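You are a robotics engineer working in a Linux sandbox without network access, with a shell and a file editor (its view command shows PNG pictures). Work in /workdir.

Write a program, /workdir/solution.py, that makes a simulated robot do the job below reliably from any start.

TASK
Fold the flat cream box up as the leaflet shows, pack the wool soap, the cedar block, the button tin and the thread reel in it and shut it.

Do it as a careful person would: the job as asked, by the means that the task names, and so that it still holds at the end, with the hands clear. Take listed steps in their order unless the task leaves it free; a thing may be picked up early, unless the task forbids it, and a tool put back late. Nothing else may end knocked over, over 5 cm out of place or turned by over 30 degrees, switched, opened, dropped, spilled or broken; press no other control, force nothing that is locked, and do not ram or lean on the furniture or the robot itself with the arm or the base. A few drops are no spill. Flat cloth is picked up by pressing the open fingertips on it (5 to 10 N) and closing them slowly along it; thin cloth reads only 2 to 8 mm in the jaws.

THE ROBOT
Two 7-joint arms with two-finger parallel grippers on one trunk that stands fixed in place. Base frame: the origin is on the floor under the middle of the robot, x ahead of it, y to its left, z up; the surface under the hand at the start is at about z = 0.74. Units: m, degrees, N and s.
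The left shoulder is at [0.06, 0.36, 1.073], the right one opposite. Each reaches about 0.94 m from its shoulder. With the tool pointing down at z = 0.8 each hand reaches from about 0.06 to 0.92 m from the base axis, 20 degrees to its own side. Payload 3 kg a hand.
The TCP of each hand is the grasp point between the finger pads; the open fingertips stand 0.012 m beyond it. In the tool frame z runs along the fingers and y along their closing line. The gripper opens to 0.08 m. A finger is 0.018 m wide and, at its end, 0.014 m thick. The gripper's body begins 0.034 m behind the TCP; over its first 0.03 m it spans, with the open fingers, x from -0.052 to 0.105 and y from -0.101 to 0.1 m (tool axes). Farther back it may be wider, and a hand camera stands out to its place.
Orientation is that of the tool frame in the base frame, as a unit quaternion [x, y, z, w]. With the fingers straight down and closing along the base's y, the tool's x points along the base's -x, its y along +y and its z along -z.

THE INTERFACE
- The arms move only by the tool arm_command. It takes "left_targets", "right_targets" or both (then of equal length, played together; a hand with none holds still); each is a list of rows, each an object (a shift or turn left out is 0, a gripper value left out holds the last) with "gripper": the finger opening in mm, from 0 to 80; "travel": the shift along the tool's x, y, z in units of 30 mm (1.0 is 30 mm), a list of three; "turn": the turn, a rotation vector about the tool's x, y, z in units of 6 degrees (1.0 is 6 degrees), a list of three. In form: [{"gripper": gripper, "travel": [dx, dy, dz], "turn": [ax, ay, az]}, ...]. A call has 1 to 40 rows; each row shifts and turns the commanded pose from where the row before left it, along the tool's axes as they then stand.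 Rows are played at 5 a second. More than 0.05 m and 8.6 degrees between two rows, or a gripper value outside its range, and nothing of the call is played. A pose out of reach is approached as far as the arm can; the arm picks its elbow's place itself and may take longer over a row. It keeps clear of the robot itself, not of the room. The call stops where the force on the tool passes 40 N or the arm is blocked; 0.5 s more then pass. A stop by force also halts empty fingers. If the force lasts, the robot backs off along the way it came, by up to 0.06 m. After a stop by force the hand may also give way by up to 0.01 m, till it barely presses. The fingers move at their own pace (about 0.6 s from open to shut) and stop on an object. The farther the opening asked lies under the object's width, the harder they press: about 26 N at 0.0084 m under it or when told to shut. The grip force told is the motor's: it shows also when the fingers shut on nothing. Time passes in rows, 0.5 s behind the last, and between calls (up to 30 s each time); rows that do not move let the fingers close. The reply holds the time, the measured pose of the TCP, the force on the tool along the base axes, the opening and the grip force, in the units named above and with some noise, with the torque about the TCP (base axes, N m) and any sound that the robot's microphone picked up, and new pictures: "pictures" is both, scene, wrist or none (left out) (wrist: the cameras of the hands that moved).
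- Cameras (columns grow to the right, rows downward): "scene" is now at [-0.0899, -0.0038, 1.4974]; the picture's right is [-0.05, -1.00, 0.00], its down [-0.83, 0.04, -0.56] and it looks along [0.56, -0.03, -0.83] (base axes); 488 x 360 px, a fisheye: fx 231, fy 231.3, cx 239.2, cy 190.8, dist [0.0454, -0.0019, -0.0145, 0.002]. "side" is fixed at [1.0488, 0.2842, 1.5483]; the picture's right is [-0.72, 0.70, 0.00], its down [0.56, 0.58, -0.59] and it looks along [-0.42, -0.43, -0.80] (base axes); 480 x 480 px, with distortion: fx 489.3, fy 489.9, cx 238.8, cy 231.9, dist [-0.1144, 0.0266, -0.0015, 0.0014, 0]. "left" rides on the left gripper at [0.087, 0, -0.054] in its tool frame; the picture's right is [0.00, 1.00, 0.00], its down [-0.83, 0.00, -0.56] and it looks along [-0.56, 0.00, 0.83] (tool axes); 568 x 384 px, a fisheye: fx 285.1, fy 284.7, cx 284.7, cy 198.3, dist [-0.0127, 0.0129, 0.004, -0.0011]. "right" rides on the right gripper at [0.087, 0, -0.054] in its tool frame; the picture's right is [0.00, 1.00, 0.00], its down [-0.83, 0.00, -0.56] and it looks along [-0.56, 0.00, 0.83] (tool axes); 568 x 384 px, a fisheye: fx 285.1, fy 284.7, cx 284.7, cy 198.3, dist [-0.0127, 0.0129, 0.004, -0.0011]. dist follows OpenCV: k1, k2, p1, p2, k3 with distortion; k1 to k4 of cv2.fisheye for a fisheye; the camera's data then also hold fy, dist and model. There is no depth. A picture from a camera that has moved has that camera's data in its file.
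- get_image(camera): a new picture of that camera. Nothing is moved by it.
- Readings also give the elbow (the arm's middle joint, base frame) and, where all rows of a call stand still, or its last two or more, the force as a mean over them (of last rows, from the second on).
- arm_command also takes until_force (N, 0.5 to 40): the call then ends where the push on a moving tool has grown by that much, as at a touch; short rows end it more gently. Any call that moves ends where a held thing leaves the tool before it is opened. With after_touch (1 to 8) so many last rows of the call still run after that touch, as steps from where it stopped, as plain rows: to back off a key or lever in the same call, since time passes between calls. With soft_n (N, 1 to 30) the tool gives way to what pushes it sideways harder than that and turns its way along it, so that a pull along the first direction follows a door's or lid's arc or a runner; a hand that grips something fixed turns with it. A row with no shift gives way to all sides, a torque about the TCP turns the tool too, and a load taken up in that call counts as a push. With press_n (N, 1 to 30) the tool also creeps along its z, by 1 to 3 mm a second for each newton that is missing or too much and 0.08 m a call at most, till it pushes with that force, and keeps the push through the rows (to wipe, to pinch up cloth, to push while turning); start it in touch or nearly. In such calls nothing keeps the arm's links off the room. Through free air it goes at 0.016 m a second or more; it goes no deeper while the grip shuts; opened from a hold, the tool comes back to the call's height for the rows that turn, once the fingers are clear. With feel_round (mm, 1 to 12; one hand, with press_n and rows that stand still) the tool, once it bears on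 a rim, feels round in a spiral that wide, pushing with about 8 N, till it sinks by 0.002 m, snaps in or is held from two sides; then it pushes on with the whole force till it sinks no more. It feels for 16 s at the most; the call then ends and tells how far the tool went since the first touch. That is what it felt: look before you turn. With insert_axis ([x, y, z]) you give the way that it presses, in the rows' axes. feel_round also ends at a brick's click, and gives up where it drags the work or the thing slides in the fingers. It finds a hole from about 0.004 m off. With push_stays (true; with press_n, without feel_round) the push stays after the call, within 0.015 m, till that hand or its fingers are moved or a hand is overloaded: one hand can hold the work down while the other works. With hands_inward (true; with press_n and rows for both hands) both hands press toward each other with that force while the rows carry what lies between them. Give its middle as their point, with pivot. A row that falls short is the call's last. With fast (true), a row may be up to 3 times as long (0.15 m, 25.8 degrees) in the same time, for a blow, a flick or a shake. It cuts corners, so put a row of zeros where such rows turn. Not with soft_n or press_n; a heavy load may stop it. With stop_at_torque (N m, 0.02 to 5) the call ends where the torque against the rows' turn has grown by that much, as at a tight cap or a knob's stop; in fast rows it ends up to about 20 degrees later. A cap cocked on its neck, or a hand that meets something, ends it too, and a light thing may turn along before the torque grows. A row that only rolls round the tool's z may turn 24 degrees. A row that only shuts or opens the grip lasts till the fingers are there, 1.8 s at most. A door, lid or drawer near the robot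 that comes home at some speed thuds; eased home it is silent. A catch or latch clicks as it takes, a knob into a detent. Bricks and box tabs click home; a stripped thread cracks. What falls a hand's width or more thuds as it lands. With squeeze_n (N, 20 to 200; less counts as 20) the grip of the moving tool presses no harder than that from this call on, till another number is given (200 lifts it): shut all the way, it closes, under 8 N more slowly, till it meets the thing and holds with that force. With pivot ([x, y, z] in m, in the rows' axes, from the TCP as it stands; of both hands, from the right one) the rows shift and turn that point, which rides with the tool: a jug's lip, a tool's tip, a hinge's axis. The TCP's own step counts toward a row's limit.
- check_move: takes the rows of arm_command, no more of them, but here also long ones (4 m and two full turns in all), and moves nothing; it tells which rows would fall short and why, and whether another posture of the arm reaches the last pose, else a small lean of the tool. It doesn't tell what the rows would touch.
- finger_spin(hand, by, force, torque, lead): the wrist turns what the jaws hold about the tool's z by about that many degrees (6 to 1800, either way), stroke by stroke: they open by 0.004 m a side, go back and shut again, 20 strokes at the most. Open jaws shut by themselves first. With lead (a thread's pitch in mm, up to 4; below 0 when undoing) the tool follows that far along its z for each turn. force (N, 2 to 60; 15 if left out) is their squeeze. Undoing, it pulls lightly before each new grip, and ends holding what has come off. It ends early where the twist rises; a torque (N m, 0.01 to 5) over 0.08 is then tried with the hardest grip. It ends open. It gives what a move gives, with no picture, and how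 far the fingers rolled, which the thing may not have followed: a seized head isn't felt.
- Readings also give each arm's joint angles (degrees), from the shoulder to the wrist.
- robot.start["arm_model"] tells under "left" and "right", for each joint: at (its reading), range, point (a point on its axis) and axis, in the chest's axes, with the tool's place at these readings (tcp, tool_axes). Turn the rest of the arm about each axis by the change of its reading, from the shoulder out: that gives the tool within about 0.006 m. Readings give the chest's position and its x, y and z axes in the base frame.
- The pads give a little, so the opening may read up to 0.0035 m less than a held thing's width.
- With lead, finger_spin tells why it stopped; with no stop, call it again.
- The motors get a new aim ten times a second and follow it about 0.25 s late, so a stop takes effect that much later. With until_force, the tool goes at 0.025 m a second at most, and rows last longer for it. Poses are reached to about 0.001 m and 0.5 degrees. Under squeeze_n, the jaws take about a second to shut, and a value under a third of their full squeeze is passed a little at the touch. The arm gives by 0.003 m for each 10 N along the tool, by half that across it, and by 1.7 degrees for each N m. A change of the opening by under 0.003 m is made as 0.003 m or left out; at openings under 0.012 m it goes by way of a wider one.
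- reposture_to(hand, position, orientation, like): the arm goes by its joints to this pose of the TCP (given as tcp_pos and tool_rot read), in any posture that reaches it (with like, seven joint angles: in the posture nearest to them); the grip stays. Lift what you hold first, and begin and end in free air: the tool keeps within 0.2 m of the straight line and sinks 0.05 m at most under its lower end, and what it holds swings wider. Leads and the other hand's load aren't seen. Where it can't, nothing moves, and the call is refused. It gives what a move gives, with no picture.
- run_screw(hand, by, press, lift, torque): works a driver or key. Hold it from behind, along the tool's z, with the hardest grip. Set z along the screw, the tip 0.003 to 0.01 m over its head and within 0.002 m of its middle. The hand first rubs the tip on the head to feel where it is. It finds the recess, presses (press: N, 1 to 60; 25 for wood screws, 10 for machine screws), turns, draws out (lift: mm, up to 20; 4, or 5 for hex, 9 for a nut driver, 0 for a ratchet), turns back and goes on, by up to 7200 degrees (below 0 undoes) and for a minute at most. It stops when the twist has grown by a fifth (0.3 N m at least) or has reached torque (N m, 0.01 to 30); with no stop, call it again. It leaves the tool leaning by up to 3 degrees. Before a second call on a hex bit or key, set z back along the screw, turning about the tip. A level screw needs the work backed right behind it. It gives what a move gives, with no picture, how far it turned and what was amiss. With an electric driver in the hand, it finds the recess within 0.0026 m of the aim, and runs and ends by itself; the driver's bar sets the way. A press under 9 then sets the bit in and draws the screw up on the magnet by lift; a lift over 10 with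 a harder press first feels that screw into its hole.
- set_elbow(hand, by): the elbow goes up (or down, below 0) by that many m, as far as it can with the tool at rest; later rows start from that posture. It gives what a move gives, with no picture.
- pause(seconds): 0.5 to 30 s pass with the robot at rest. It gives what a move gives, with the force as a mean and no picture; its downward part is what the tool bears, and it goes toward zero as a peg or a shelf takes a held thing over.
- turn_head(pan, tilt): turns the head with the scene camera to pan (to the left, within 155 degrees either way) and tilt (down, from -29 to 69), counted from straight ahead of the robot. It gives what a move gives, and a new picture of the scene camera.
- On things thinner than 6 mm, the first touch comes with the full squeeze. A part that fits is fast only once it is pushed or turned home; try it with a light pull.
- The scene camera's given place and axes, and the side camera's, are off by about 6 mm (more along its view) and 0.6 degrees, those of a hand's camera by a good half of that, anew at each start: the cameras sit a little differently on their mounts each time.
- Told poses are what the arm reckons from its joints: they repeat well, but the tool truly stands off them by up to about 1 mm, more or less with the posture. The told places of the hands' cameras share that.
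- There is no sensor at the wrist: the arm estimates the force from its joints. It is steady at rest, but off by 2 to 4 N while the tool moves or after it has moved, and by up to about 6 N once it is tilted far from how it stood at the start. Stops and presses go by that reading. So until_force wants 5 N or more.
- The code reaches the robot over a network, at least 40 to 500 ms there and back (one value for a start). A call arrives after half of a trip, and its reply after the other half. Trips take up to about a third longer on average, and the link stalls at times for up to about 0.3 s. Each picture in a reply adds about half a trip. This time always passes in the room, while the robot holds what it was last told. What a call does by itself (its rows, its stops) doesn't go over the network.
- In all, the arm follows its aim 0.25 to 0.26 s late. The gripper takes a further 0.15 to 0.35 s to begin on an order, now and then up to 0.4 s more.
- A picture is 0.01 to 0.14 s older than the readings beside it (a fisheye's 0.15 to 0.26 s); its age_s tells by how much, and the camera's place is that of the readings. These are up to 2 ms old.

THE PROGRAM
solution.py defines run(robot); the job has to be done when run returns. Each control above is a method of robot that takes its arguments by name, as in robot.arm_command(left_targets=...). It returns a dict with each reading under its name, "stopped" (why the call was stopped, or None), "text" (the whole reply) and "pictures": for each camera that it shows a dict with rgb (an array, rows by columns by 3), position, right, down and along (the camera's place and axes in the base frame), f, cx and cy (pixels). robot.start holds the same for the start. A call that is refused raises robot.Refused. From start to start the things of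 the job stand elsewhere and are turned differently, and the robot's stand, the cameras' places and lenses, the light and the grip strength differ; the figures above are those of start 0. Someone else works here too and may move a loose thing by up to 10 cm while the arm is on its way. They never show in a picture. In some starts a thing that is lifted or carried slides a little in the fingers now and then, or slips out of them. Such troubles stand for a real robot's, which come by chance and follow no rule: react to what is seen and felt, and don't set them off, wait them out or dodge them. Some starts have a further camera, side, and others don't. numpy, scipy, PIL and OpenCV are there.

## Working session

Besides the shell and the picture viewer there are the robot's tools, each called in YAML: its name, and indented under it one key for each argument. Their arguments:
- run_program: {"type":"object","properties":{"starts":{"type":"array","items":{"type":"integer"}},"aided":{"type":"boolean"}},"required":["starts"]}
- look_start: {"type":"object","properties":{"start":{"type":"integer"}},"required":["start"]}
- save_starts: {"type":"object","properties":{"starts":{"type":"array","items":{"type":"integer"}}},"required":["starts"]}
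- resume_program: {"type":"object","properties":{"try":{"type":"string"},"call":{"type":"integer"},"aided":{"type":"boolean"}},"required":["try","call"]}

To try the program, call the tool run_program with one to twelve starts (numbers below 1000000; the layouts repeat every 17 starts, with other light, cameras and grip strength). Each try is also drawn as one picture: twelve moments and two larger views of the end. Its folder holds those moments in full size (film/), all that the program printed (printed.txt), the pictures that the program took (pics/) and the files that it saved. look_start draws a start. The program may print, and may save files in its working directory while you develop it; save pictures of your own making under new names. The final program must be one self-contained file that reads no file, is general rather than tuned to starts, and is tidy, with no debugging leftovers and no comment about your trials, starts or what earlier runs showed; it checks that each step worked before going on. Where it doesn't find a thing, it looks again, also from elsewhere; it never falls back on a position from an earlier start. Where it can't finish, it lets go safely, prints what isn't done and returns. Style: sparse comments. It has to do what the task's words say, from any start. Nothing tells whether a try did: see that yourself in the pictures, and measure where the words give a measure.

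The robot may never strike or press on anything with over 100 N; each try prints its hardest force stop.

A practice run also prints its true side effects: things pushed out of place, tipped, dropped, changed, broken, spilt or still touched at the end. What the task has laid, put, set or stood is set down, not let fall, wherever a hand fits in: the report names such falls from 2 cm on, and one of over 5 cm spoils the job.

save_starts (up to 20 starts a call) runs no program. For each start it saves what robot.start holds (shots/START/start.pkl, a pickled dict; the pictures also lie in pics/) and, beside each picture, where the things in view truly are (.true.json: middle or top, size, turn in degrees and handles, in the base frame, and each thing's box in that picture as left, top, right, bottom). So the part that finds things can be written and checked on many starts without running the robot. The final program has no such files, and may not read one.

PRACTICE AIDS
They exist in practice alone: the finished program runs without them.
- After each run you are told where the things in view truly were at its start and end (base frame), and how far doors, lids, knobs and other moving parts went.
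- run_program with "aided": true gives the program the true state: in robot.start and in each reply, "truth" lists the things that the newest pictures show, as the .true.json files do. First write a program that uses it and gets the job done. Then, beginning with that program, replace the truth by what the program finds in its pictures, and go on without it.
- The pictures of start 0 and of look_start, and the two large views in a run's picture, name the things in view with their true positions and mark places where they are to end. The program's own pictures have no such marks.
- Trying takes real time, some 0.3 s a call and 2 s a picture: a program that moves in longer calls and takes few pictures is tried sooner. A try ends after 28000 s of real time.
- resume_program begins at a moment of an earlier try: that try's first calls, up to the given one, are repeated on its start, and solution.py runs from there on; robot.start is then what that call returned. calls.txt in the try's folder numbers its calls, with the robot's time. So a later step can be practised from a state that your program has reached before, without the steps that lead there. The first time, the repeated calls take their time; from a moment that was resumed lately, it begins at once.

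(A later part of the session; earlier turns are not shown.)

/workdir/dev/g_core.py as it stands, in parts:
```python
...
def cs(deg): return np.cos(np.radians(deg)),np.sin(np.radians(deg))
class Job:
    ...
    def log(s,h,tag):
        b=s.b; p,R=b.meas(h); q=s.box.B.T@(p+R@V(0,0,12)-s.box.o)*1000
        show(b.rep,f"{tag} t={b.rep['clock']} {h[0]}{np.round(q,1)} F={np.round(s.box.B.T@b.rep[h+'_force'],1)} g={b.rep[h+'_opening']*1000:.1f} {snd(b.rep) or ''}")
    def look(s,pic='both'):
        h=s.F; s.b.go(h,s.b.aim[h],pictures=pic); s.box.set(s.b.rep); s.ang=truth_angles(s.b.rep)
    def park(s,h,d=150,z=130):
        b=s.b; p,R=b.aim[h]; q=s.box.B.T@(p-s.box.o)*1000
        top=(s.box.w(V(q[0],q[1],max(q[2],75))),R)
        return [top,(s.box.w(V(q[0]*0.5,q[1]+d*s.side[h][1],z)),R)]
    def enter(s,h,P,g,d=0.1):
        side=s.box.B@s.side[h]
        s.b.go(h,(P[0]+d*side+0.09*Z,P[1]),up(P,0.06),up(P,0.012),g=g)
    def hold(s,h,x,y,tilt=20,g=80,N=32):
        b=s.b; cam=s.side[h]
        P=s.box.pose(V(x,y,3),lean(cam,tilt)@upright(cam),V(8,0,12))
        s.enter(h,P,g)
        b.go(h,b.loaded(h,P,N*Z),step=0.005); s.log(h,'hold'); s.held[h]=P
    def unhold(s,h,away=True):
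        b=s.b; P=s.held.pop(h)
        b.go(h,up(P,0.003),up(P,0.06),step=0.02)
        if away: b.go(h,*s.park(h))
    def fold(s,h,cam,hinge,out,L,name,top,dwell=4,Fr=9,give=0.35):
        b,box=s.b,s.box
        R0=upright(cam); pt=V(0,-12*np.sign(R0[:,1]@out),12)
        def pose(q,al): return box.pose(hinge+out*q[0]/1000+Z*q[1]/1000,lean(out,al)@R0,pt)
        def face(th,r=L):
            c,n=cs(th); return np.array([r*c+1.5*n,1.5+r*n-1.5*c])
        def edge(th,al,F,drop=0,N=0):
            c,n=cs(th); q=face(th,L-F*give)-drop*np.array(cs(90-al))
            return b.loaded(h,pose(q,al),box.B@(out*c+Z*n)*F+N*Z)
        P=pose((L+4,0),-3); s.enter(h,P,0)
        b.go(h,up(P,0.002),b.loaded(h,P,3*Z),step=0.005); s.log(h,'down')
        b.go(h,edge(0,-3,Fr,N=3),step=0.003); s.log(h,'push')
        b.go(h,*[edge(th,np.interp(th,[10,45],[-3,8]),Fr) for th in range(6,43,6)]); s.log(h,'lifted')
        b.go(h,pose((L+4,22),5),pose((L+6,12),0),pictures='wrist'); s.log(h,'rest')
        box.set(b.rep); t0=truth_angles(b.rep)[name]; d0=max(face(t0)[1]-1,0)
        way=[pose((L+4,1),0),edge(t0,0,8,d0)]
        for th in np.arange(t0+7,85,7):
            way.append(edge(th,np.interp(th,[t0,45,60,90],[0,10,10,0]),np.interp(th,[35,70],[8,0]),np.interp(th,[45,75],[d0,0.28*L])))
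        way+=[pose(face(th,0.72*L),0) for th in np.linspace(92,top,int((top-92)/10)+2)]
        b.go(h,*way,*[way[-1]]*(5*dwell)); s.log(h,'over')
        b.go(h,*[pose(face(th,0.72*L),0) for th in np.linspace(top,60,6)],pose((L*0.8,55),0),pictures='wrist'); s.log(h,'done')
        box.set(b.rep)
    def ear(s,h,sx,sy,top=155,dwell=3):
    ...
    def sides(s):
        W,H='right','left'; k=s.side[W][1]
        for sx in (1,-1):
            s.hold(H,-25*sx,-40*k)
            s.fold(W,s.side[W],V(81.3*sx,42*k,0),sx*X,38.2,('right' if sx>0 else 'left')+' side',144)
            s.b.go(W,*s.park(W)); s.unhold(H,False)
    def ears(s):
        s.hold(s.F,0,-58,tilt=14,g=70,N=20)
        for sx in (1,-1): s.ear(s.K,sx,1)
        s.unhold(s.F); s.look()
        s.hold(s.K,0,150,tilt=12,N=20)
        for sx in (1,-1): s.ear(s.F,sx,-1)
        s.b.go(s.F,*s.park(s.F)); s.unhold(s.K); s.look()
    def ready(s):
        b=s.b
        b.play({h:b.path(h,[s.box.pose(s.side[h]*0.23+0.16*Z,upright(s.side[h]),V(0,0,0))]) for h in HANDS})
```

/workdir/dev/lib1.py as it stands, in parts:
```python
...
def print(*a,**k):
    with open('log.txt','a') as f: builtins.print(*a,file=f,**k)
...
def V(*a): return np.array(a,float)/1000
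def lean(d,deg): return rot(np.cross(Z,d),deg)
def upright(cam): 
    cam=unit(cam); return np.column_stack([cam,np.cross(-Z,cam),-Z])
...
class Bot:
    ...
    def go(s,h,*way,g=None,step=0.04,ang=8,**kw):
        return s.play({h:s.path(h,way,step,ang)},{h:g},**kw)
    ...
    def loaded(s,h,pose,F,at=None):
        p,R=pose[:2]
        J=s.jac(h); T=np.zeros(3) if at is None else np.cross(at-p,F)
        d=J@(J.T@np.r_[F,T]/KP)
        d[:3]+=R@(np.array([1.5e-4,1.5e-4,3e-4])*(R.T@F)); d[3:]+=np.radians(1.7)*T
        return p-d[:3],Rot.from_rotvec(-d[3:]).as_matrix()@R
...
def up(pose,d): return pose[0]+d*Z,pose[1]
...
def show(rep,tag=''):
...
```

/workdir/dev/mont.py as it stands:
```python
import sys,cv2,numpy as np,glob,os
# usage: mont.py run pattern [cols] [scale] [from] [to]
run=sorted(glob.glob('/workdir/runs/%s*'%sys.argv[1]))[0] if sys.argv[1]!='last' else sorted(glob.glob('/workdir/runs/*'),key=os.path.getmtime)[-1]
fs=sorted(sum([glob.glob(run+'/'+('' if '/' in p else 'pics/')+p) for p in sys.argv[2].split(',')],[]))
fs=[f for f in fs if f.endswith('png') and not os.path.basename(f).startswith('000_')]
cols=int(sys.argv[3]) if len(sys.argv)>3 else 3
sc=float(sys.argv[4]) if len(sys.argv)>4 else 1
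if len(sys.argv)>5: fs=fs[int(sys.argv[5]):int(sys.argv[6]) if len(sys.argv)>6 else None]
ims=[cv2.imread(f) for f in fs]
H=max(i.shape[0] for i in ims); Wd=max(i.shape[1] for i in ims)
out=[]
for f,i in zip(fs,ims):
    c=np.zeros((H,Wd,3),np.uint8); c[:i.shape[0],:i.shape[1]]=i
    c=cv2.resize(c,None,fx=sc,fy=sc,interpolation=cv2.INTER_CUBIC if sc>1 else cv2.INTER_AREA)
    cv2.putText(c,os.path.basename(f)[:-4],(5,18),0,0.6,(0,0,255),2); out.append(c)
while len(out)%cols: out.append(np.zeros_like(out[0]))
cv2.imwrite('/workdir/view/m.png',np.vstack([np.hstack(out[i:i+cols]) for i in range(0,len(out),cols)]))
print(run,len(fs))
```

View /workdir/view/m.png

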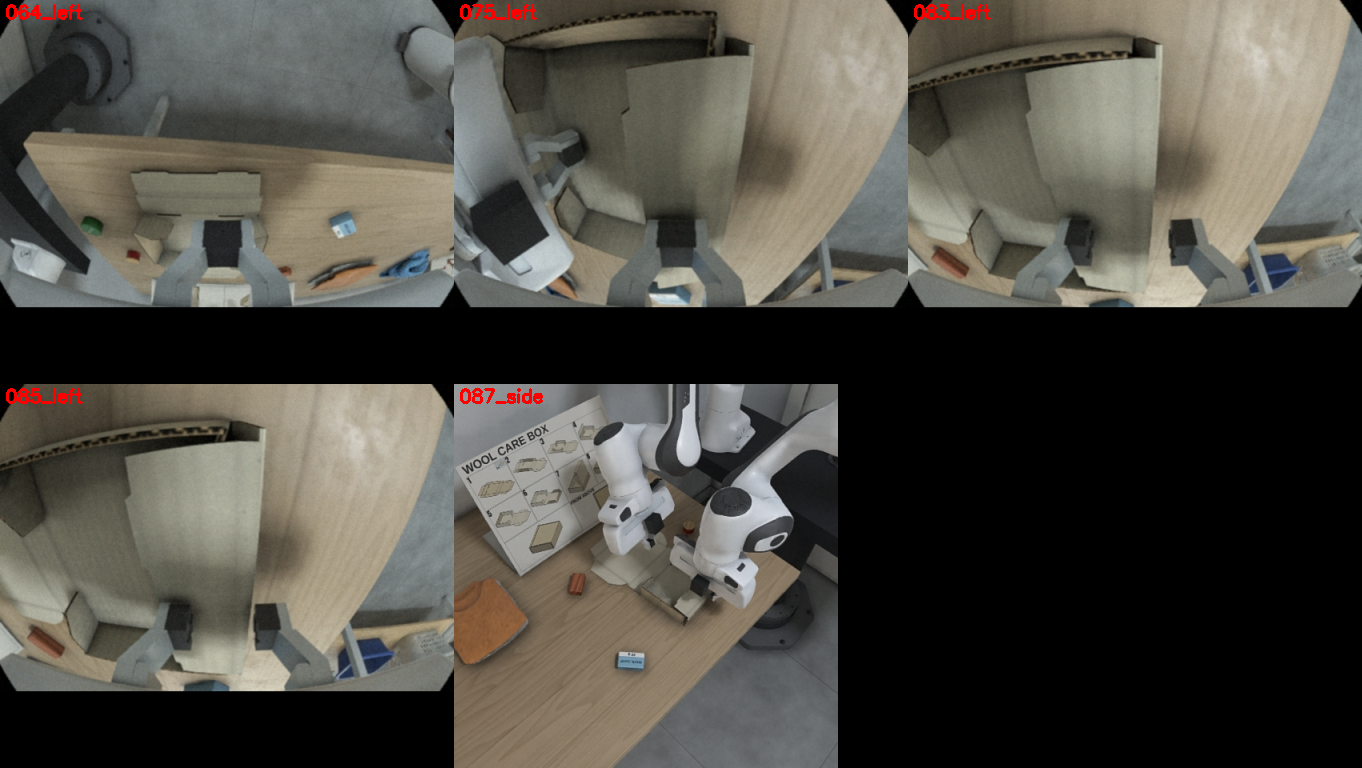

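```bash
cd /workdir; grep -H -E "side=1[3-9][0-9]" runs/0{17,18,19,20,21,22}*/log.txt -A1 | cut -c1-230 | head -40; grep -H -E "wing=1[0-9][0-9]" runs/*/log.txt -A1 | cut -c1-200 | head -20
```

```text
runs/021_start0/log.txt:135 t=43.8 B[-17.2  23.5] F=[-4.3, -0.3, 3.0] | box=[0.598, -0.02, 0.741] -174.0 t0, Rside=131.8
runs/021_start0/log.txt-   rest t=45.6 B[45.6 35.6] F=[1.3, -1.0, 1.2] | box=[0.598, -0.02, 0.741] -174.0 t0, Rside=70.8
runs/021_start0/log.txt:135 t=49.1 B[-17.3  22.8] F=[-4.8, -0.8, 0.8] | box=[0.598, -0.02, 0.741] -174.0 t0, Rside=132.8
runs/021_start0/log.txt:held t=53.7 B[-17.3  22.8] F=[-4.6, 0.0, 0.0] | box=[0.598, -0.02, 0.741] -174.0 t0, Rside=132.8
runs/021_start0/log.txt-   rest t=55.8 B[46.5 36.4] F=[0.9, 0.0, 0.5] | box=[0.598, -0.02, 0.741] -174.0 t0, Rside=77.7
runs/021_start0/log.txt:150 t=59.4 B[-20.8  20.1] F=[-10.1, -1.0, 9.1] | box=[0.598, -0.02, 0.741] -174.0 t0, Rbe=-8.0, Rfe=-8.0, Rside=139.3
runs/021_start0/log.txt-   rest t=61.2 B[46.3 36. ] F=[-0.7, 2.4, 0.3] | box=[0.598, -0.02, 0.741] -174.0 t0, Rside=79.7
runs/021_start0/log.txt:150 t=64.9 B[-20.9  20.1] F=[-11.2, -1.8, 10.3] | box=[0.598, -0.02, 0.741] -174.0 t0, Rbe=-8.0, Rfe=-8.0, Rside=139.3
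runs/021_start0/log.txt:held t=69.5 B[-21.7  19.4] F=[-8.7, -1.1, 8.3] | box=[0.598, -0.02, 0.741] -173.0 t0, Rbe=-16.6, Rfe=-16.7, Rside=141.8
runs/021_start0/log.txt-   rest t=71.4 B[46.2 36.5] F=[1.2, 0.0, 1.9] | box=[0.598, -0.02, 0.741] -174.0 t0, Rbe=-3.7, Rfe=-3.7, Rside=83.7
--
runs/022_start0/log.txt:over t=24.0 r[71.3 40.8 22. ] F=[ 2.7 -1.8  8.3] g=0.0  | box=[0.602, -0.018, 0.741] -172.0 t0, Lfe=0.6, Rbe=-2.9, Rfe=-2.9, Rside=135.7
runs/022_start0/log.txt-done t=26.0 r[123.7  41.7  55.1] F=[-1.1 -0.8  0.1] g=0.0  | box=[0.602, -0.018, 0.741] -172.0 t0, Lfe=0.6, Rbe=-1.2, Rfe=-1.2, Rside=77.6
--
runs/022_start0/log.txt:over t=50.8 r[-73.7  42.2  22.4] F=[-3.2 -0.   5.7] g=0.0  | box=[0.599, -0.02, 0.741] -173.0 t0, Lbe=-5.0, Lfe=-5.0, Lside=136.7, Rfe=-1.2, Rside=74.2
runs/022_start0/log.txt-done t=52.8 r[-123.9   41.9   55. ] F=[-0.1  0.6 -0.2] g=0.0  | box=[0.599, -0.02, 0.741] -173.0 t0, Lbe=-0.9, Lfe=-0.9, Lside=78.2, Rbe=-1.2, Rfe=-1.2, Rside=74.2
runs/021_start0/log.txt:120 t=107.0 B[-7.  23.8] F=[5.5, 1.6, 1.4] | box=[0.597, -0.023, 0.742] -174.0 t0, Lwing=110.7, Rbe=-3.7, Rside=83.7
runs/021_start0/log.txt-   rest t=108.9 B[38.7 36.1] F=[0.7, -0.6, 1.5] | box=[0.597, -0.023, 0.742] -174.0 t0, Lwing=55.6, Rbe=-3.7, Rside=83.7
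runs/021_start0/log.txt:150 t=112.7 B[-15.8  18.4] F=[0.4, -0.5, 6.5] | box=[0.597, -0.023, 0.742] -174.0 t0, Lwing=136.4, Rbe=-3.7, Rside=83.7
runs/021_start0/log.txt-   rest t=114.5 B[39.3 36.8] F=[-0.3, 1.2, 0.7] | box=[0.597, -0.023, 0.742] -174.0 t0, Lwing=69.6, Rbe=-3.7, Rside=83.7
runs/021_start0/log.txt:150 t=118.2 B[-16.3  17.6] F=[1.7, 1.0, 6.4] | box=[0.597, -0.023, 0.742] -174.0 t0, Lwing=139.2, Rbe=-3.7, Rside=83.7
runs/021_start0/log.txt:held t=122.8 B[-16.6  17.3] F=[1.3, 0.8, 6.3] | box=[0.597, -0.023, 0.742] -174.0 t0, Lwing=140.1, Rbe=-3.7, Rside=83.7
runs/021_start0/log.txt-   rest t=124.6 B[38.5 36.8] F=[-0.4, 0.1, 1.8] | box=[0.597, -0.023, 0.742] -174.0 t0, Lwing=81.3, Rbe=-3.7, Rside=83.7
runs/021_start0/log.txt:180 t=128.9 B[-21.   7.] F=[-1.6, 1.3, 7.6] | box=[0.597, -0.023, 0.742] -174.0 t0, Lwing=169.1, Rbe=-3.7, Rside=83.7
runs/021_start0/log.txt-   rest t=130.8 B[40.  37.1] F=[-0.3, -0.1, 1.2] | box=[0.597, -0.023, 0.742] -174.0 t0, Lwing=89.2, Rbe=-3.7, Rside=83.7
runs/021_start0/log.txt:180 t=135.1 B[-20.    6.8] F=[-1.2, -1.1, 5.2] | box=[0.597, -0.023, 0.742] -174.0 t0, Lwing=168.7, Rbe=-3.7, Rside=83.7
runs/021_start0/log.txt:held t=139.7 B[-20.1   6.5] F=[-0.8, -1.4, 4.8] | box=[0.597, -0.023, 0.742] -174.0 t0, Lwing=169.7, Rbe=-3.7, Rside=83.7
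runs/021_start0/log.txt-   rest t=141.5 B[39.8 36.5] F=[0.4, 2.1, -0.2] | box=[0.597, -0.023, 0.742] -174.0 t0, Lwing=99.9, Rbe=-3.7, Rside=83.7
```

```bash
cd /workdir/dev; cat > m.py <<'EOF'
def run(robot):
    j=Job(robot); b,box=j.b,j.box; h='right'
    try:
        R0=upright(Y); out=X; L=38.2; hinge=V(81.3,42,0); pt=V(0,-12*np.sign(R0[:,1]@out),12)
        def pose(q,al): return box.pose(hinge+out*q[0]/1000+Z*q[1]/1000,lean(out,al)@R0,pt)
        def face(th,r=L):
            c,n=cs(th); return np.array([r*c+1.5*n,1.5+r*n-1.5*c])
        def back(top):
            b.go(h,*[pose(face(th,0.72*L),0) for th in np.linspace(top,60,6)],pictures='wrist'); j.log(h,'  rest')
        def over(top,T):
            b.go(h,*[pose(face(th,0.72*L),0) for th in np.linspace(70,top,10)]); j.log(h,f'over {top}')
            b.rep=robot.pause(seconds=T); j.log(h,f'held {T}')
        b.rep=robot.pause(seconds=8); j.log(h,'held 8'); back(144)
        over(144,25); back(144)
        over(155,8); back(155)
        over(165,8); back(165)
        over(175,8); back(175)
    except Abort: pass
    show(robot.get_image(camera='side'))
EOF
cat lib1.py g_core.py g_front.py m.py > ../solution.py
```

```text
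(no output)
```

resume_program:
  try: "023_start0"
  call: 9
  aided: true

```text
start 0: the program ran to its end; ended at 105 s after 15 calls; force stops 0; side effects: care box is still touched; picture: runs/029_start0/film.png
truly, at the start (base frame, m): flat cream box middle [0.593, -0.021, 0.741], turned -175.0 degrees; wool soap middle [0.826, 0.025, 0.749], turned -48.0 degrees; flat cream box inside top [0.593, -0.022, 0.743], turned -175.0 degrees; cedar block middle [0.783, -0.215, 0.749], turned -140.0 degrees; button tin middle [0.395, -0.03, 0.749], turned 49.0 degrees; thread reel middle [0.446, -0.148, 0.75], turned 32.0 degrees; flat cream box right lid wing middle [0.518, -0.198, 0.741], turned to 0.0 degrees (shut 90.0, open 0.0); flat cream box lid flap middle [0.615, -0.264, 0.741], turned to 0.0 degrees (shut 90.0, open 0.0); box leaflet middle [0.661, -0.431, 0.873], turned -180.0 degrees; flat cream box lid middle [0.608, -0.187, 0.741], turned to -0.0 degrees (shut 90.0, open 0.0); flat cream box right back ear middle [0.501, -0.115, 0.741], turned to 0.0 degrees (shut 90.0, open 0.0); flat cream box back wall middle [0.601, -0.107, 0.741], turned to -0.0 degrees (shut 90.0, open 0.0); flat cream box inner wall middle [0.581, 0.11, 0.741], turned to 0.0 degrees (shut 90.0, open 0.0); flat cream box left lid wing middle [0.7, -0.182, 0.741], turned to 0.0 degrees (shut 90.0, open 0.0); flat cream box right side middle [0.492, -0.03, 0.741], turned to 0.0 degrees (shut 90.0, open 0.0); flat cream box wall top middle [0.583, 0.088, 0.741], turned to -0.0 degrees (shut 90.0, open 0.0)
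truly, at the end (base frame, m): flat cream box middle [0.6, -0.02, 0.741], turned -173.0 degrees; wool soap middle [0.826, 0.025, 0.749], turned -48.0 degrees; flat cream box inside top [0.6, -0.022, 0.743], turned -173.0 degrees; cedar block middle [0.783, -0.215, 0.749], turned -140.0 degrees; button tin middle [0.395, -0.03, 0.749], turned 49.0 degrees; thread reel middle [0.446, -0.148, 0.75], turned 32.0 degrees; flat cream box right back ear middle [0.515, -0.11, 0.762], turned to -45.1 degrees (shut 90.0, open 0.0); flat cream box right side middle [0.521, -0.03, 0.761], turned to 96.1 degrees (shut 90.0, open 0.0); flat cream box front wall middle [0.589, 0.065, 0.742], turned to 0.0 degrees (shut 90.0, open 0.0); flat cream box wall top middle [0.586, 0.088, 0.742], turned to -0.0 degrees (shut 90.0, open 0.0); flat cream box left side middle [0.7, -0.008, 0.742], turned to 0.0 degrees (shut 90.0, open 0.0); flat cream box left front ear middle [0.689, 0.079, 0.742], turned to 0.0 degrees (shut 90.0, open 0.0); flat cream box inner wall middle [0.584, 0.11, 0.742], turned to -0.0 degrees (shut 90.0, open 0.0); flat cream box right front ear middle [0.494, 0.048, 0.763], turned to -45.1 degrees (shut 90.0, open 0.0); flat cream box back wall middle [0.611, -0.106, 0.742], turned to 0.0 degrees (shut 90.0, open 0.0); flat cream box right lid wing middle [0.53, -0.2, 0.742], turned to 0.0 degrees (shut 90.0, open 0.0)
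truly, parts that move: flat cream box right lid wing turns from 90 (shut) to 0 (open) degrees: 0 at the start, 0 to 0 on the way, 0 at the end; flat cream box lid flap turns from 90 (shut) to 0 (open) degrees: 0 at the start, 0 to 0 on the way, -0 at the end; flat cream box lid turns from 90 (shut) to 0 (open) degrees: -0 at the start, -0 to -0 on the way, -0 at the end; flat cream box right back ear turns from 90 (shut) to 0 (open) degrees: 0 at the start, -78.7 to 0 on the way, -45.1 at the end; flat cream box back wall turns from 90 (shut) to 0 (open) degrees: -0 at the start, -0 to -0 on the way, 0 at the end; flat cream box inner wall turns from 90 (shut) to 0 (open) degrees: 0 at the start, 0 to 0 on the way, -0 at the end; flat cream box left lid wing turns from 90 (shut) to 0 (open) degrees: 0 at the start, 0 to 0 on the way, 0 at the end; flat cream box right side turns from 90 (shut) to 0 (open) degrees: 0 at the start, 0 to 160.5 on the way, 96.1 at the end
```

```bash
cd /workdir; cat $(ls -dt runs/*|head -1)/log.txt
```

```text
held 8 t=33.1 r[73.9 41.1 21. ] F=[ 4.5 -0.7  6.7] g=0.0  | box=[0.598, -0.021, 0.741] -174.0 t0, Rbe=-7.0, Rfe=-7.0, Rside=137.6
  rest t=34.9 r[106.9  42.   22.4] F=[-0.1  0.8 -0.2] g=0.0  | box=[0.598, -0.021, 0.741] -174.0 t0, Rbe=-1.1, Rfe=-1.1, Rside=82.0
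over 144 t=37.6 r[74.9 42.2 18.5] F=[13.7  0.6  8.7] g=0.0  | box=[0.598, -0.021, 0.741] -174.0 t0, Rbe=-8.0, Rfe=-8.0, Rside=139.1
held 25 t=63.3 r[73.3 42.4 18. ] F=[10.   0.3  6.9] g=0.0  | box=[0.599, -0.021, 0.741] -173.0 t0, Rbe=-17.5, Rfe=-17.5, Rside=142.0
  rest t=65.1 r[107.9  42.1  22.9] F=[-0.4 -0.3  2.6] g=0.0  | box=[0.599, -0.021, 0.741] -173.0 t0, Rbe=-6.0, Rfe=-6.0, Rside=84.7
over 155 t=67.8 r[72.6 42.1 15.8] F=[16.   1.8 11.8] g=0.0  | box=[0.599, -0.021, 0.741] -173.0 t0, Rbe=-19.8, Rfe=-19.9, Rside=144.1
held 8 t=76.4 r[71.1 42.3 14.2] F=[10.1 -0.6  7.7] g=0.0  | box=[0.599, -0.021, 0.741] -173.0 t0, Rbe=-43.0, Rfe=-43.0, Rside=150.0
  rest t=78.3 r[107.4  42.4  22.7] F=[ 0.2 -0.3  0. ] g=0.0  | box=[0.599, -0.021, 0.741] -173.0 t0, Rbe=-20.0, Rfe=-20.0, Rside=89.1
over 165 t=81.0 r[70.  42.  13.6] F=[13.2  1.3 18. ] g=0.0  | box=[0.599, -0.021, 0.741] -173.0 t0, Rbe=-39.5, Rfe=-39.5, Rside=150.2
held 8 t=89.6 r[68.5 42.1 10.9] F=[ 7.1 -0.  11.9] g=0.0  | box=[0.6, -0.021, 0.741] -173.0 t0, Rbe=-73.3, Rfe=-73.4, Rside=158.8
  rest t=91.5 r[107.8  42.3  22.5] F=[-0.6 -0.2  2. ] g=0.0  | box=[0.599, -0.021, 0.741] -173.0 t0, Rbe=-41.1, Rfe=-41.1, Rside=94.9
over 175 t=94.2 r[68.1 42.1  9.2] F=[15.7  2.  20.2] g=0.0  | box=[0.599, -0.021, 0.741] -173.0 t0, Rbe=-77.0, Rfe=-77.1, Rside=160.4
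held 8 t=102.8 r[67.5 42.1  9.2] F=[13.8  1.7 19.8] g=0.0  | box=[0.6, -0.02, 0.741] -173.0 t0, Rbe=-78.7, Rfe=-78.7, Rside=160.5
  rest t=104.6 r[107.7  42.5  22.5] F=[-1.2  1.3  0.3] g=0.0  | box=[0.6, -0.02, 0.741] -173.0 t0, Rbe=-45.1, Rfe=-45.1, Rside=96.2
 | box=[0.6, -0.02, 0.741] -173.0 t0, Rbe=-45.1, Rfe=-45.1, Rside=96.1
```

```bash
cd /workdir/dev; python3 - <<'EOF'
s=open('g_core.py').read()
s=s.replace("b.go(h,*way,*[way[-1]]*(5*dwell)); s.log(h,'over')","b.go(h,*way); b.rep=b.r.pause(seconds=dwell); s.log(h,'over')")
s=s.replace("+' side',144)","+' side',149,dwell=12)")
s=s.replace("""        s.hold(s.K,0,150,tilt=12,N=20)
        for sx in (1,-1): s.ear(s.F,sx,-1)
        s.b.go(s.F,*s.park(s.F)); s.unhold(s.K); s.look()""","""        s.hold(s.K,0,130,tilt=12,N=20,d=0.02)
        for sx in (1,-1): s.ear(s.F,sx,-1,top=122)
        s.b.go(s.F,*s.park(s.F)); s.unhold(s.K,False); s.look()""")
s=s.replace("def hold(s,h,x,y,tilt=20,g=80,N=32):","def hold(s,h,x,y,tilt=20,g=80,N=32,d=0.1):").replace("        s.enter(h,P,g)\n","        s.enter(h,P,g,d)\n")
open('g_core.py','w').write(s)
EOF
cat > g_front.py <<'EOF'
def chain(f,t,i,r):
    p=np.array([-66,1.5])
    for a,l in ((f,39.4),(f+t,7),(f+t+i,r)):
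        c,n=cs(a); p=p+l*np.array([-c,n])
    return p-1.5*np.array([n,c])
def front(s):
    b,box=s.b,s.box; h=s.F; L=81; out=-Y; G=44
    s.hold(s.K,0,52,tilt=24,g=0,N=28,d=0.02)
    R0=upright(X*np.sign((box.B@X)[0])*-1)
    def pose(y,z,al=0,g=G): return box.pose(V(0,y,z),lean(out,al)@R0,V(0,(12+g/2)*np.sign(R0[1,1]),12))+(g,)
    def face(th,r=L):
        c,n=cs(th); return np.array([-66-r*c-1.5*n,1.5+r*n-1.5*c])
    def edge(th,al,F,N=0):
        c,n=cs(th); q=face(th,L-F*0.45)
        return b.loaded(h,pose(*q,al),box.B@(out*c+Z*n)*F+N*Z)
    P=pose(-152,0,-3); s.enter(h,P,G,d=0.02)
    b.go(h,up(P,0.002),b.loaded(h,P,3*Z),step=0.005); s.log(h,'down')
    Fr=5
    b.go(h,edge(0,-3,Fr,N=3),step=0.003); s.log(h,'push')
    b.go(h,*[edge(th,-3,Fr) for th in range(5,21,5)]); s.log(h,'lifted')
    W=[((15,18,12,33.5),-3),((18,30,12,33),-3),((21,42,12,32.5),-3),((25,52,12,32),-3)]
    b.go(h,*[pose(*chain(*q),al) for q,al in W],step=0.005); s.log(h,'bent')
    W=[((34,54,12,31.5),0),((44,55,12,31),3),((54,55,12,31),6)]
    b.go(h,*[pose(*chain(*q),al) for q,al in W],step=0.005); s.log(h,'rising')
    W=[((64,55,12,31),9),((74,55,12,31),10),((83,55,12,31),10)]
    b.go(h,*[pose(*chain(*q),al) for q,al in W],step=0.005,pictures='wrist'); s.log(h,'over')
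    P=s.held.pop(s.K); b.go(s.K,up(P,0.004),(P[0]+box.B@V(0,35,8),P[1]),(P[0]+box.B@V(0,70,70),P[1]),step=0.02); s.log(h,'alone')
    y,z=chain(88,62,12,31)
    b.go(h,pose(y,z,0),step=0.004,ang=4); s.log(h,'upright')
    for q in [(-30,46),(-29,41),(-29,36),(-29,30),(-29,22,0,38),(-30,14,0,32),(-31,7,0,28),(-36,7,0,24),(-40,7,0,18),(-43,7,0,14),(-45,7,0,10),(-47,7,0,7)]:
        b.go(h,pose(*q),step=0.004,pictures='wrist' if q[1] in (30,14) or q[-1] in (18,7) else 'none'); s.log(h,str(q))
    b.go(h,pose(-36,7,0,30),pose(-36,70,0,30),step=0.01,pictures='both'); s.log(h,'left')
EOF
cat > m.py <<'EOF'
def run(robot):
    j=Job(robot)
    try:
        j.ready(); j.sides(); j.ears(); front(j)
    except Abort: pass
    show(robot.get_image(camera='side'))
EOF
cat lib1.py g_core.py g_front.py m.py > ../solution.py
```

```text
(no output)
```

run_program:
  starts: [0]
  aided: true

```text
start 0: the program ran to its end; ended at 95 s after 33 calls; force stops 1, the hardest at 44 N; side effects: care box is still touched; care box left back ear is still touched; picture: runs/030_start0/film.png
truly, at the start (base frame, m): flat cream box middle [0.593, -0.021, 0.741], turned -175.0 degrees; wool soap middle [0.826, 0.025, 0.749], turned -48.0 degrees; flat cream box inside top [0.593, -0.022, 0.743], turned -175.0 degrees; cedar block middle [0.783, -0.215, 0.749], turned -140.0 degrees; button tin middle [0.395, -0.03, 0.749], turned 49.0 degrees; thread reel middle [0.446, -0.148, 0.75], turned 32.0 degrees; flat cream box right lid wing middle [0.518, -0.198, 0.741], turned to 0.0 degrees (shut 90.0, open 0.0); flat cream box lid flap middle [0.615, -0.264, 0.741], turned to 0.0 degrees (shut 90.0, open 0.0); box leaflet middle [0.661, -0.431, 0.873],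 turned -180.0 degrees; flat cream box lid middle [0.608, -0.187, 0.741], turned to -0.0 degrees (shut 90.0, open 0.0); flat cream box right back ear middle [0.501, -0.115, 0.741], turned to 0.0 degrees (shut 90.0, open 0.0); flat cream box back wall middle [0.601, -0.107, 0.741], turned to -0.0 degrees (shut 90.0, open 0.0); flat cream box inner wall middle [0.581, 0.11, 0.741], turned to 0.0 degrees (shut 90.0, open 0.0); flat cream box left lid wing middle [0.7, -0.182, 0.741], turned to 0.0 degrees (shut 90.0, open 0.0); flat cream box right side middle [0.492, -0.03, 0.741], turned to 0.0 degrees (shut 90.0, open 0.0); flat cream box wall top middle [0.583, 0.088, 0.741], turned to -0.0 degrees (shut 90.0, open 0.0)
truly, at the end (base frame, m): flat cream box middle [0.583, -0.002, 0.742], turned -178.0 degrees; wool soap middle [0.826, 0.025, 0.749], turned -48.0 degrees; flat cream box inside top [0.583, -0.004, 0.743], turned -178.0 degrees; cedar block middle [0.783, -0.215, 0.749], turned -140.0 degrees; button tin middle [0.395, -0.03, 0.749], turned 49.0 degrees; thread reel middle [0.446, -0.148, 0.75], turned 32.0 degrees; flat cream box left back ear middle [0.651, -0.076, 0.763], turned to 53.8 degrees (shut 90.0, open 0.0); flat cream box front wall middle [0.579, 0.084, 0.742], turned to 0.9 degrees (shut 90.0, open 0.0); flat cream box wall top middle [0.579, 0.107, 0.742], turned to -0.0 degrees (shut 90.0, open 0.0); flat cream box back wall middle [0.586, -0.089, 0.741], turned to -0.0 degrees (shut 90.0, open 0.0); flat cream box left side middle [0.666, 0.001, 0.761], turned to 83.9 degrees (shut 90.0, open 0.0); flat cream box left lid wing middle [0.681, -0.168, 0.742], turned to 0.0 degrees (shut 90.0, open 0.0); flat cream box left front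 ear middle [0.663, 0.088, 0.761], turned to -0.6 degrees (shut 90.0, open 0.0); flat cream box inner wall middle [0.578, 0.129, 0.742], turned to -0.0 degrees (shut 90.0, open 0.0); flat cream box right side middle [0.496, -0.006, 0.761], turned to 75.1 degrees (shut 90.0, open 0.0); flat cream box right front ear middle [0.491, 0.082, 0.76], turned to -4.9 degrees (shut 90.0, open 0.0)
truly, parts that move: flat cream box right lid wing turns from 90 (shut) to 0 (open) degrees: 0 at the start, 0 to 0 on the way, 0 at the end; flat cream box lid flap turns from 90 (shut) to 0 (open) degrees: 0 at the start, 0 to 0 on the way, -0 at the end; flat cream box lid turns from 90 (shut) to 0 (open) degrees: -0 at the start, -0 to -0 on the way, 0 at the end; flat cream box right back ear turns from 90 (shut) to 0 (open) degrees: 0 at the start, -16.8 to 163.3 on the way, 92.6 at the end; flat cream box back wall turns from 90 (shut) to 0 (open) degrees: -0 at the start, -0 to -0 on the way, -0 at the end; flat cream box inner wall turns from 90 (shut) to 0 (open) degrees: 0 at the start, 0 to 0 on the way, -0 at the end; flat cream box left lid wing turns from 90 (shut) to 0 (open) degrees: 0 at the start, 0 to 0 on the way, 0 at the end; flat cream box right side turns from 90 (shut) to 0 (open) degrees: 0 at the start, 0 to 141.8 on the way, 75.1 at the end
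```

```bash
cd /workdir; cat $(ls -dt runs/*|head -1)/log.txt | grep -v -E "^(down|push|hold)" | sed 's/Lbe=[0-9.-]*, //; s/Rbe=[0-9.-]*, //' ; python3 dev/mont.py last '*left.png,*side.png,*right.png' 3 0.8 -6
```

```text
lifted t=14.8 r[122.2  43.4  18.4] F=[7.  2.6 0.7] g=0.0  | box=[0.598, -0.02, 0.741] -174.0 t0, Rside=27.7
rest t=15.8 r[137.5  42.   12.2] F=[ 0.4 -0.7 -0.1] g=0.0  | box=[0.598, -0.02, 0.741] -174.0 t0, Rside=7.8
over t=33.2 r[71.3 40.9 19.4] F=[4.9 0.1 9.3] g=0.0  | box=[0.599, -0.021, 0.741] -173.0 t0, Rfe=-16.8, Rside=141.8
done t=35.2 r[124.1  42.2  54.6] F=[-0.6 -0.1  1.1] g=0.0  | box=[0.599, -0.021, 0.741] -173.0 t0, Rfe=-4.9, Rside=84.3
lifted t=50.3 r[-121.6   43.6   21.7] F=[-12.4   3.3   3.4] g=0.0  | box=[0.595, -0.021, 0.741] -174.0 t0, Lside=36.1, Rfe=-4.9, Rside=76.0
rest t=51.3 r[-137.5   41.3   12.2] F=[-0.4  0.   1.7] g=0.0  | box=[0.595, -0.021, 0.741] -174.0 t0, Lside=13.1, Rfe=-4.9, Rside=76.0
over t=68.5 r[-72.9  42.2  21.7] F=[-6.   1.4  6.1] g=0.0  | box=[0.595, -0.022, 0.741] -174.0 t0, Lfe=-10.7, Lside=139.3, Rfe=-4.9, Rside=76.0
done t=71.3 r[-124.    41.7   55. ] F=[ 0.7 -1.   0.2] g=0.0  | box=[0.595, -0.022, 0.741] -174.0 t0, Lfe=-0.6, Lside=82.9, Rfe=-4.9, Rside=76.0
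ear t=87.8 r[63.5 46.8 20.9] F=[-1.4  0.6  2.3] g=0.0  | box=[0.598, -0.015, 0.741] -175.0 t0, Lfe=-0.6, Lside=82.8, Rfe=-4.9, Rside=75.5
done t=89.8 r[76.9 86.6 65.3] F=[0.3 1.3 0.9] g=0.0  | box=[0.598, -0.016, 0.741] -175.0 t0, Lfe=-0.6, Lside=82.8, Rfe=-4.9, Rside=75.1
STOP stopped in row 14 (left hand): the force on the tool passed its limit at 44 N (the readings are from after the stop); the commanded pose is now the measured one []
 | box=[0.583, -0.003, 0.742] -178.0 t0, Lfe=-0.6, Lside=84.0, Rfe=-4.9, Rside=75.1, front=0.9
/workdir/runs/030_start0 6
```

View /workdir/view/m.png

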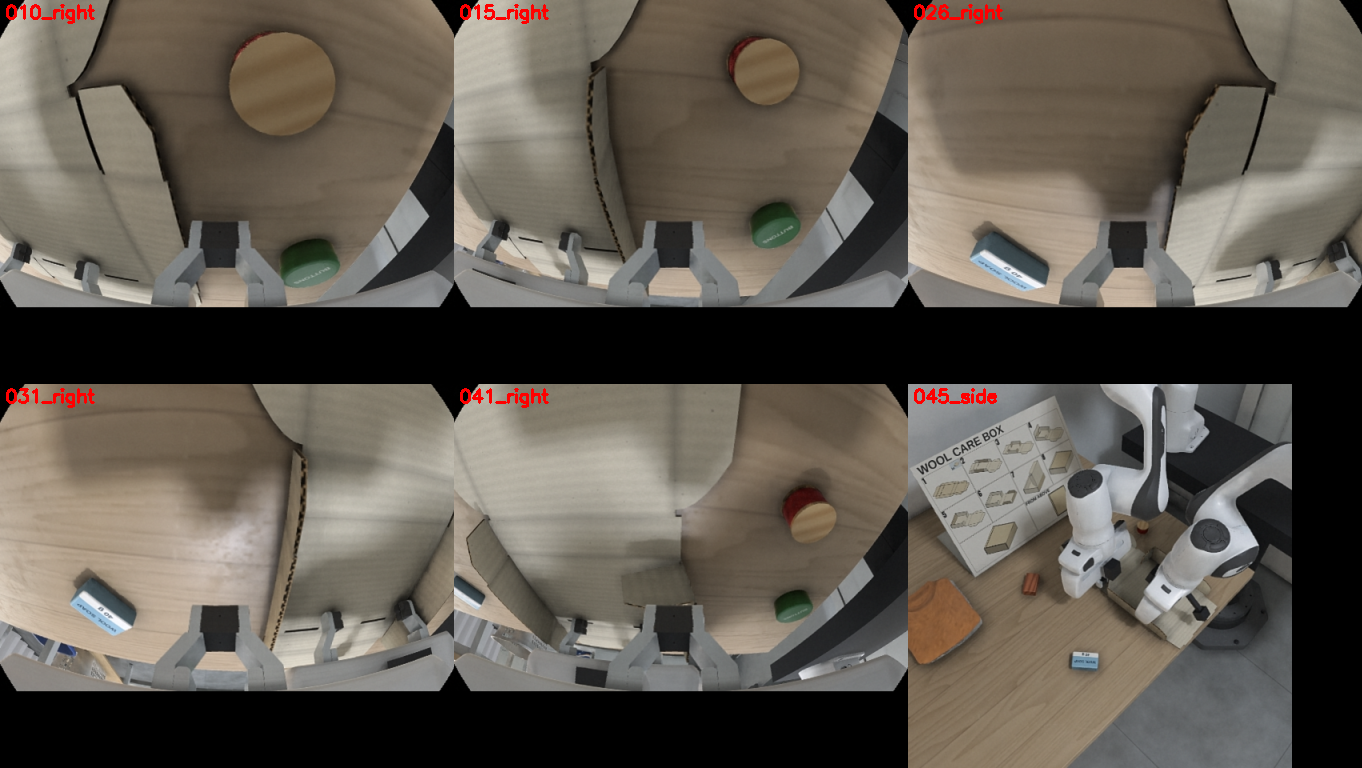

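```bash
cd /workdir; cat runs/030_start0/log.txt | tail -8; cat runs/030_start0/calls.txt | tail -10; ls runs/030_start0/film; python3 dev/mont.py 030 'film/*.png' 3 0.9 -6
```

```text
rest t=51.3 r[-137.5   41.3   12.2] F=[-0.4  0.   1.7] g=0.0  | box=[0.595, -0.021, 0.741] -174.0 t0, Lside=13.1, Rbe=-4.9, Rfe=-4.9, Rside=76.0
over t=68.5 r[-72.9  42.2  21.7] F=[-6.   1.4  6.1] g=0.0  | box=[0.595, -0.022, 0.741] -174.0 t0, Lbe=-10.7, Lfe=-10.7, Lside=139.3, Rfe=-4.9, Rside=76.0
done t=71.3 r[-124.    41.7   55. ] F=[ 0.7 -1.   0.2] g=0.0  | box=[0.595, -0.022, 0.741] -174.0 t0, Lbe=-0.6, Lfe=-0.6, Lside=82.9, Rbe=-4.8, Rfe=-4.9, Rside=76.0
hold t=78.7 l[  0.6 -50.3   4.4] F=[ 3.7  0.  16.8] g=70.0  | box=[0.596, -0.022, 0.741] -174.0 t0, Lfe=-0.6, Lside=82.8, Rfe=-4.9, Rside=76.0
ear t=87.8 r[63.5 46.8 20.9] F=[-1.4  0.6  2.3] g=0.0  | box=[0.598, -0.015, 0.741] -175.0 t0, Lfe=-0.6, Lside=82.8, Rbe=163.3, Rfe=-4.9, Rside=75.5
done t=89.8 r[76.9 86.6 65.3] F=[0.3 1.3 0.9] g=0.0  | box=[0.598, -0.016, 0.741] -175.0 t0, Lfe=-0.6, Lside=82.8, Rbe=92.6, Rfe=-4.9, Rside=75.1
STOP stopped in row 14 (left hand): the force on the tool passed its limit at 44 N (the readings are from after the stop); the commanded pose is now the measured one []
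 | box=[0.583, -0.003, 0.742] -178.0 t0, Lbe=54.1, Lfe=-0.6, Lside=84.0, Rfe=-4.9, Rside=75.1, front=0.9
24 73.2 s arm_command
25 74.6 s arm_command
26 77.0 s arm_command
27 78.7 s arm_command
28 80.7 s arm_command
29 87.8 s arm_command
30 89.8 s arm_command
31 91.7 s arm_command
32 95.2 s arm_command
33 95.3 s get_image
00_0s.png
01_5s.png
02_11s.png
03_33s.png
04_39s.png
05_45s.png
06_51s.png
07_68s.png
08_75s.png
09_88s.png
10_95s.png
11_95s.png
/workdir/runs/030_start0 6
```

View /workdir/view/m.png

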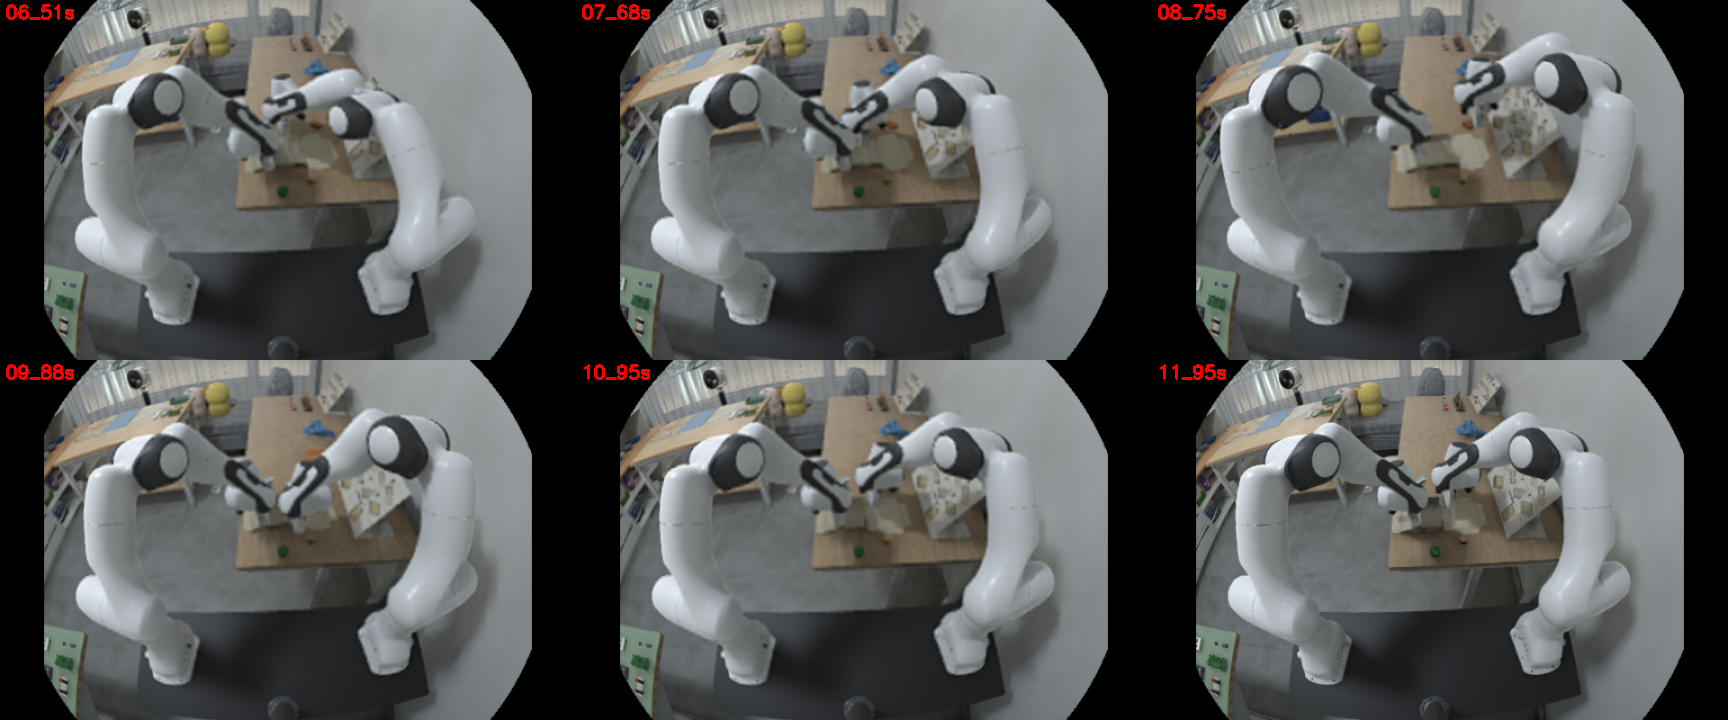

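```bash
cd /workdir/dev; cat > m.py <<'EOF'
def run(robot):
    j=Job(robot); b,box=j.b,j.box; h='right'; sx,sy=-1,1
    try:
        j.look()
        c,n=cs(83)
        w=sx*c*X+n*Z; inward=-sx*n*X+c*Z
        R=lean(sy*Y,10)@upright(sy*Y)
        def pose(psi,gap=0,z=21):
            c,n=cs(psi); d=sy*c*Y+n*inward; m=-sy*n*Y+c*inward
            r=np.interp(psi,[0,90,150],[25,28,27])
            p=V(81.3*sx,63*sy,1.5)+(w*27+d*r-m*(1.5+gap+12*abs(m[0])+8.5*abs(m[1])))/1000
            corner=np.array([12*np.clip(m[0]*2,-1,1),8.5*np.clip(m[1]*2,-1,1),0])
            p-=d*(corner@d)/1000; p[2]=z/1000
            return box.pose(p,R,V(0,0,12))
        P=pose(-8,6)
        b.go(h,up(b.aim[h],max(0,P[0][2]+0.05-b.aim[h][0][2])),up(P,0.05),g=0)
        b.go(h,P,step=0.012); j.log(h,'down')
        for a in range(0,100,10):
            b.go(h,pose(a),pictures='wrist'); j.log(h,str(a)); print('     holder',b.rep['left_force'],b.rep['left_tcp_pos'])
    except Abort: pass
    show(robot.get_image(camera='side'))
EOF
cat lib1.py g_core.py g_front.py m.py > ../solution.py
```

```text
(no output)
```

resume_program:
  try: "030_start0"
  call: 30
  aided: true

```text
start 0: the program ran to its end; ended at 104 s after 14 calls; force stops 0; side effects: care box is still touched; care box left back ear is still touched; picture: runs/031_start0/film.png
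truly, at the start (base frame, m): flat cream box middle [0.593, -0.021, 0.741], turned -175.0 degrees; wool soap middle [0.826, 0.025, 0.749], turned -48.0 degrees; flat cream box inside top [0.593, -0.022, 0.743], turned -175.0 degrees; cedar block middle [0.783, -0.215, 0.749], turned -140.0 degrees; button tin middle [0.395, -0.03, 0.749], turned 49.0 degrees; thread reel middle [0.446, -0.148, 0.75], turned 32.0 degrees; flat cream box right lid wing middle [0.518, -0.198, 0.741], turned to 0.0 degrees (shut 90.0, open 0.0); flat cream box lid flap middle [0.615, -0.264, 0.741], turned to 0.0 degrees (shut 90.0, open 0.0); box leaflet middle [0.661, -0.431, 0.873], turned -180.0 degrees; flat cream box lid middle [0.608, -0.187, 0.741], turned to -0.0 degrees (shut 90.0, open 0.0); flat cream box right back ear middle [0.501, -0.115, 0.741], turned to 0.0 degrees (shut 90.0, open 0.0); flat cream box back wall middle [0.601, -0.107, 0.741], turned to -0.0 degrees (shut 90.0, open 0.0); flat cream box inner wall middle [0.581, 0.11, 0.741], turned to 0.0 degrees (shut 90.0, open 0.0); flat cream box left lid wing middle [0.7, -0.182, 0.741], turned to 0.0 degrees (shut 90.0, open 0.0); flat cream box right side middle [0.492, -0.03, 0.741], turned to 0.0 degrees (shut 90.0, open 0.0); flat cream box wall top middle [0.583, 0.088, 0.741], turned to -0.0 degrees (shut 90.0, open 0.0)
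truly, at the end (base frame, m): flat cream box middle [0.575, 0.002, 0.741], turned 178.0 degrees; wool soap middle [0.826, 0.025, 0.749], turned -48.0 degrees; flat cream box inside top [0.575, 0.0, 0.743], turned 178.0 degrees; cedar block middle [0.783, -0.215, 0.749], turned -140.0 degrees; button tin middle [0.395, -0.03, 0.749], turned 49.0 degrees; thread reel middle [0.446, -0.148, 0.75], turned 32.0 degrees; flat cream box left back ear middle [0.64, -0.082, 0.76], turned to 33.0 degrees (shut 90.0, open 0.0); flat cream box front wall middle [0.578, 0.088, 0.742], turned to 1.0 degrees (shut 90.0, open 0.0); flat cream box left side middle [0.655, 0.0, 0.761], turned to 94.2 degrees (shut 90.0, open 0.0); flat cream box wall top middle [0.578, 0.111, 0.742], turned to 0.5 degrees (shut 90.0, open 0.0); flat cream box left front ear middle [0.658, 0.087, 0.761], turned to -1.0 degrees (shut 90.0, open 0.0); flat cream box left lid wing middle [0.661, -0.17, 0.742], turned to 0.1 degrees (shut 90.0, open 0.0); flat cream box back wall middle [0.572, -0.084, 0.742], turned to 0.1 degrees (shut 90.0, open 0.0); flat cream box inner wall middle [0.579, 0.134, 0.743], turned to 0.3 degrees (shut 90.0, open 0.0); flat cream box right side middle [0.488, 0.005, 0.761], turned to 75.1 degrees (shut 90.0, open 0.0); flat cream box right front ear middle [0.489, 0.092, 0.76], turned to -4.8 degrees (shut 90.0, open 0.0)
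truly, parts that move: flat cream box right lid wing turns from 90 (shut) to 0 (open) degrees: 0 at the start, 0 to 0 on the way, 0 at the end; flat cream box lid flap turns from 90 (shut) to 0 (open) degrees: 0 at the start, 0 to 0 on the way, -0 at the end; flat cream box lid turns from 90 (shut) to 0 (open) degrees: -0 at the start, -0 to -0 on the way, 0 at the end; flat cream box right back ear turns from 90 (shut) to 0 (open) degrees: 0 at the start, -16.8 to 163.3 on the way, 92.6 at the end; flat cream box back wall turns from 90 (shut) to 0 (open) degrees: -0 at the start, -12.6 to 0.1 on the way, 0.1 at the end; flat cream box inner wall turns from 90 (shut) to 0 (open) degrees: 0 at the start, 0 to 0.3 on the way, 0.3 at the end; flat cream box left lid wing turns from 90 (shut) to 0 (open) degrees: 0 at the start, 0 to 0.1 on the way, 0.1 at the end; flat cream box right side turns from 90 (shut) to 0 (open) degrees: 0 at the start, 0 to 141.8 on the way, 75.1 at the end
```

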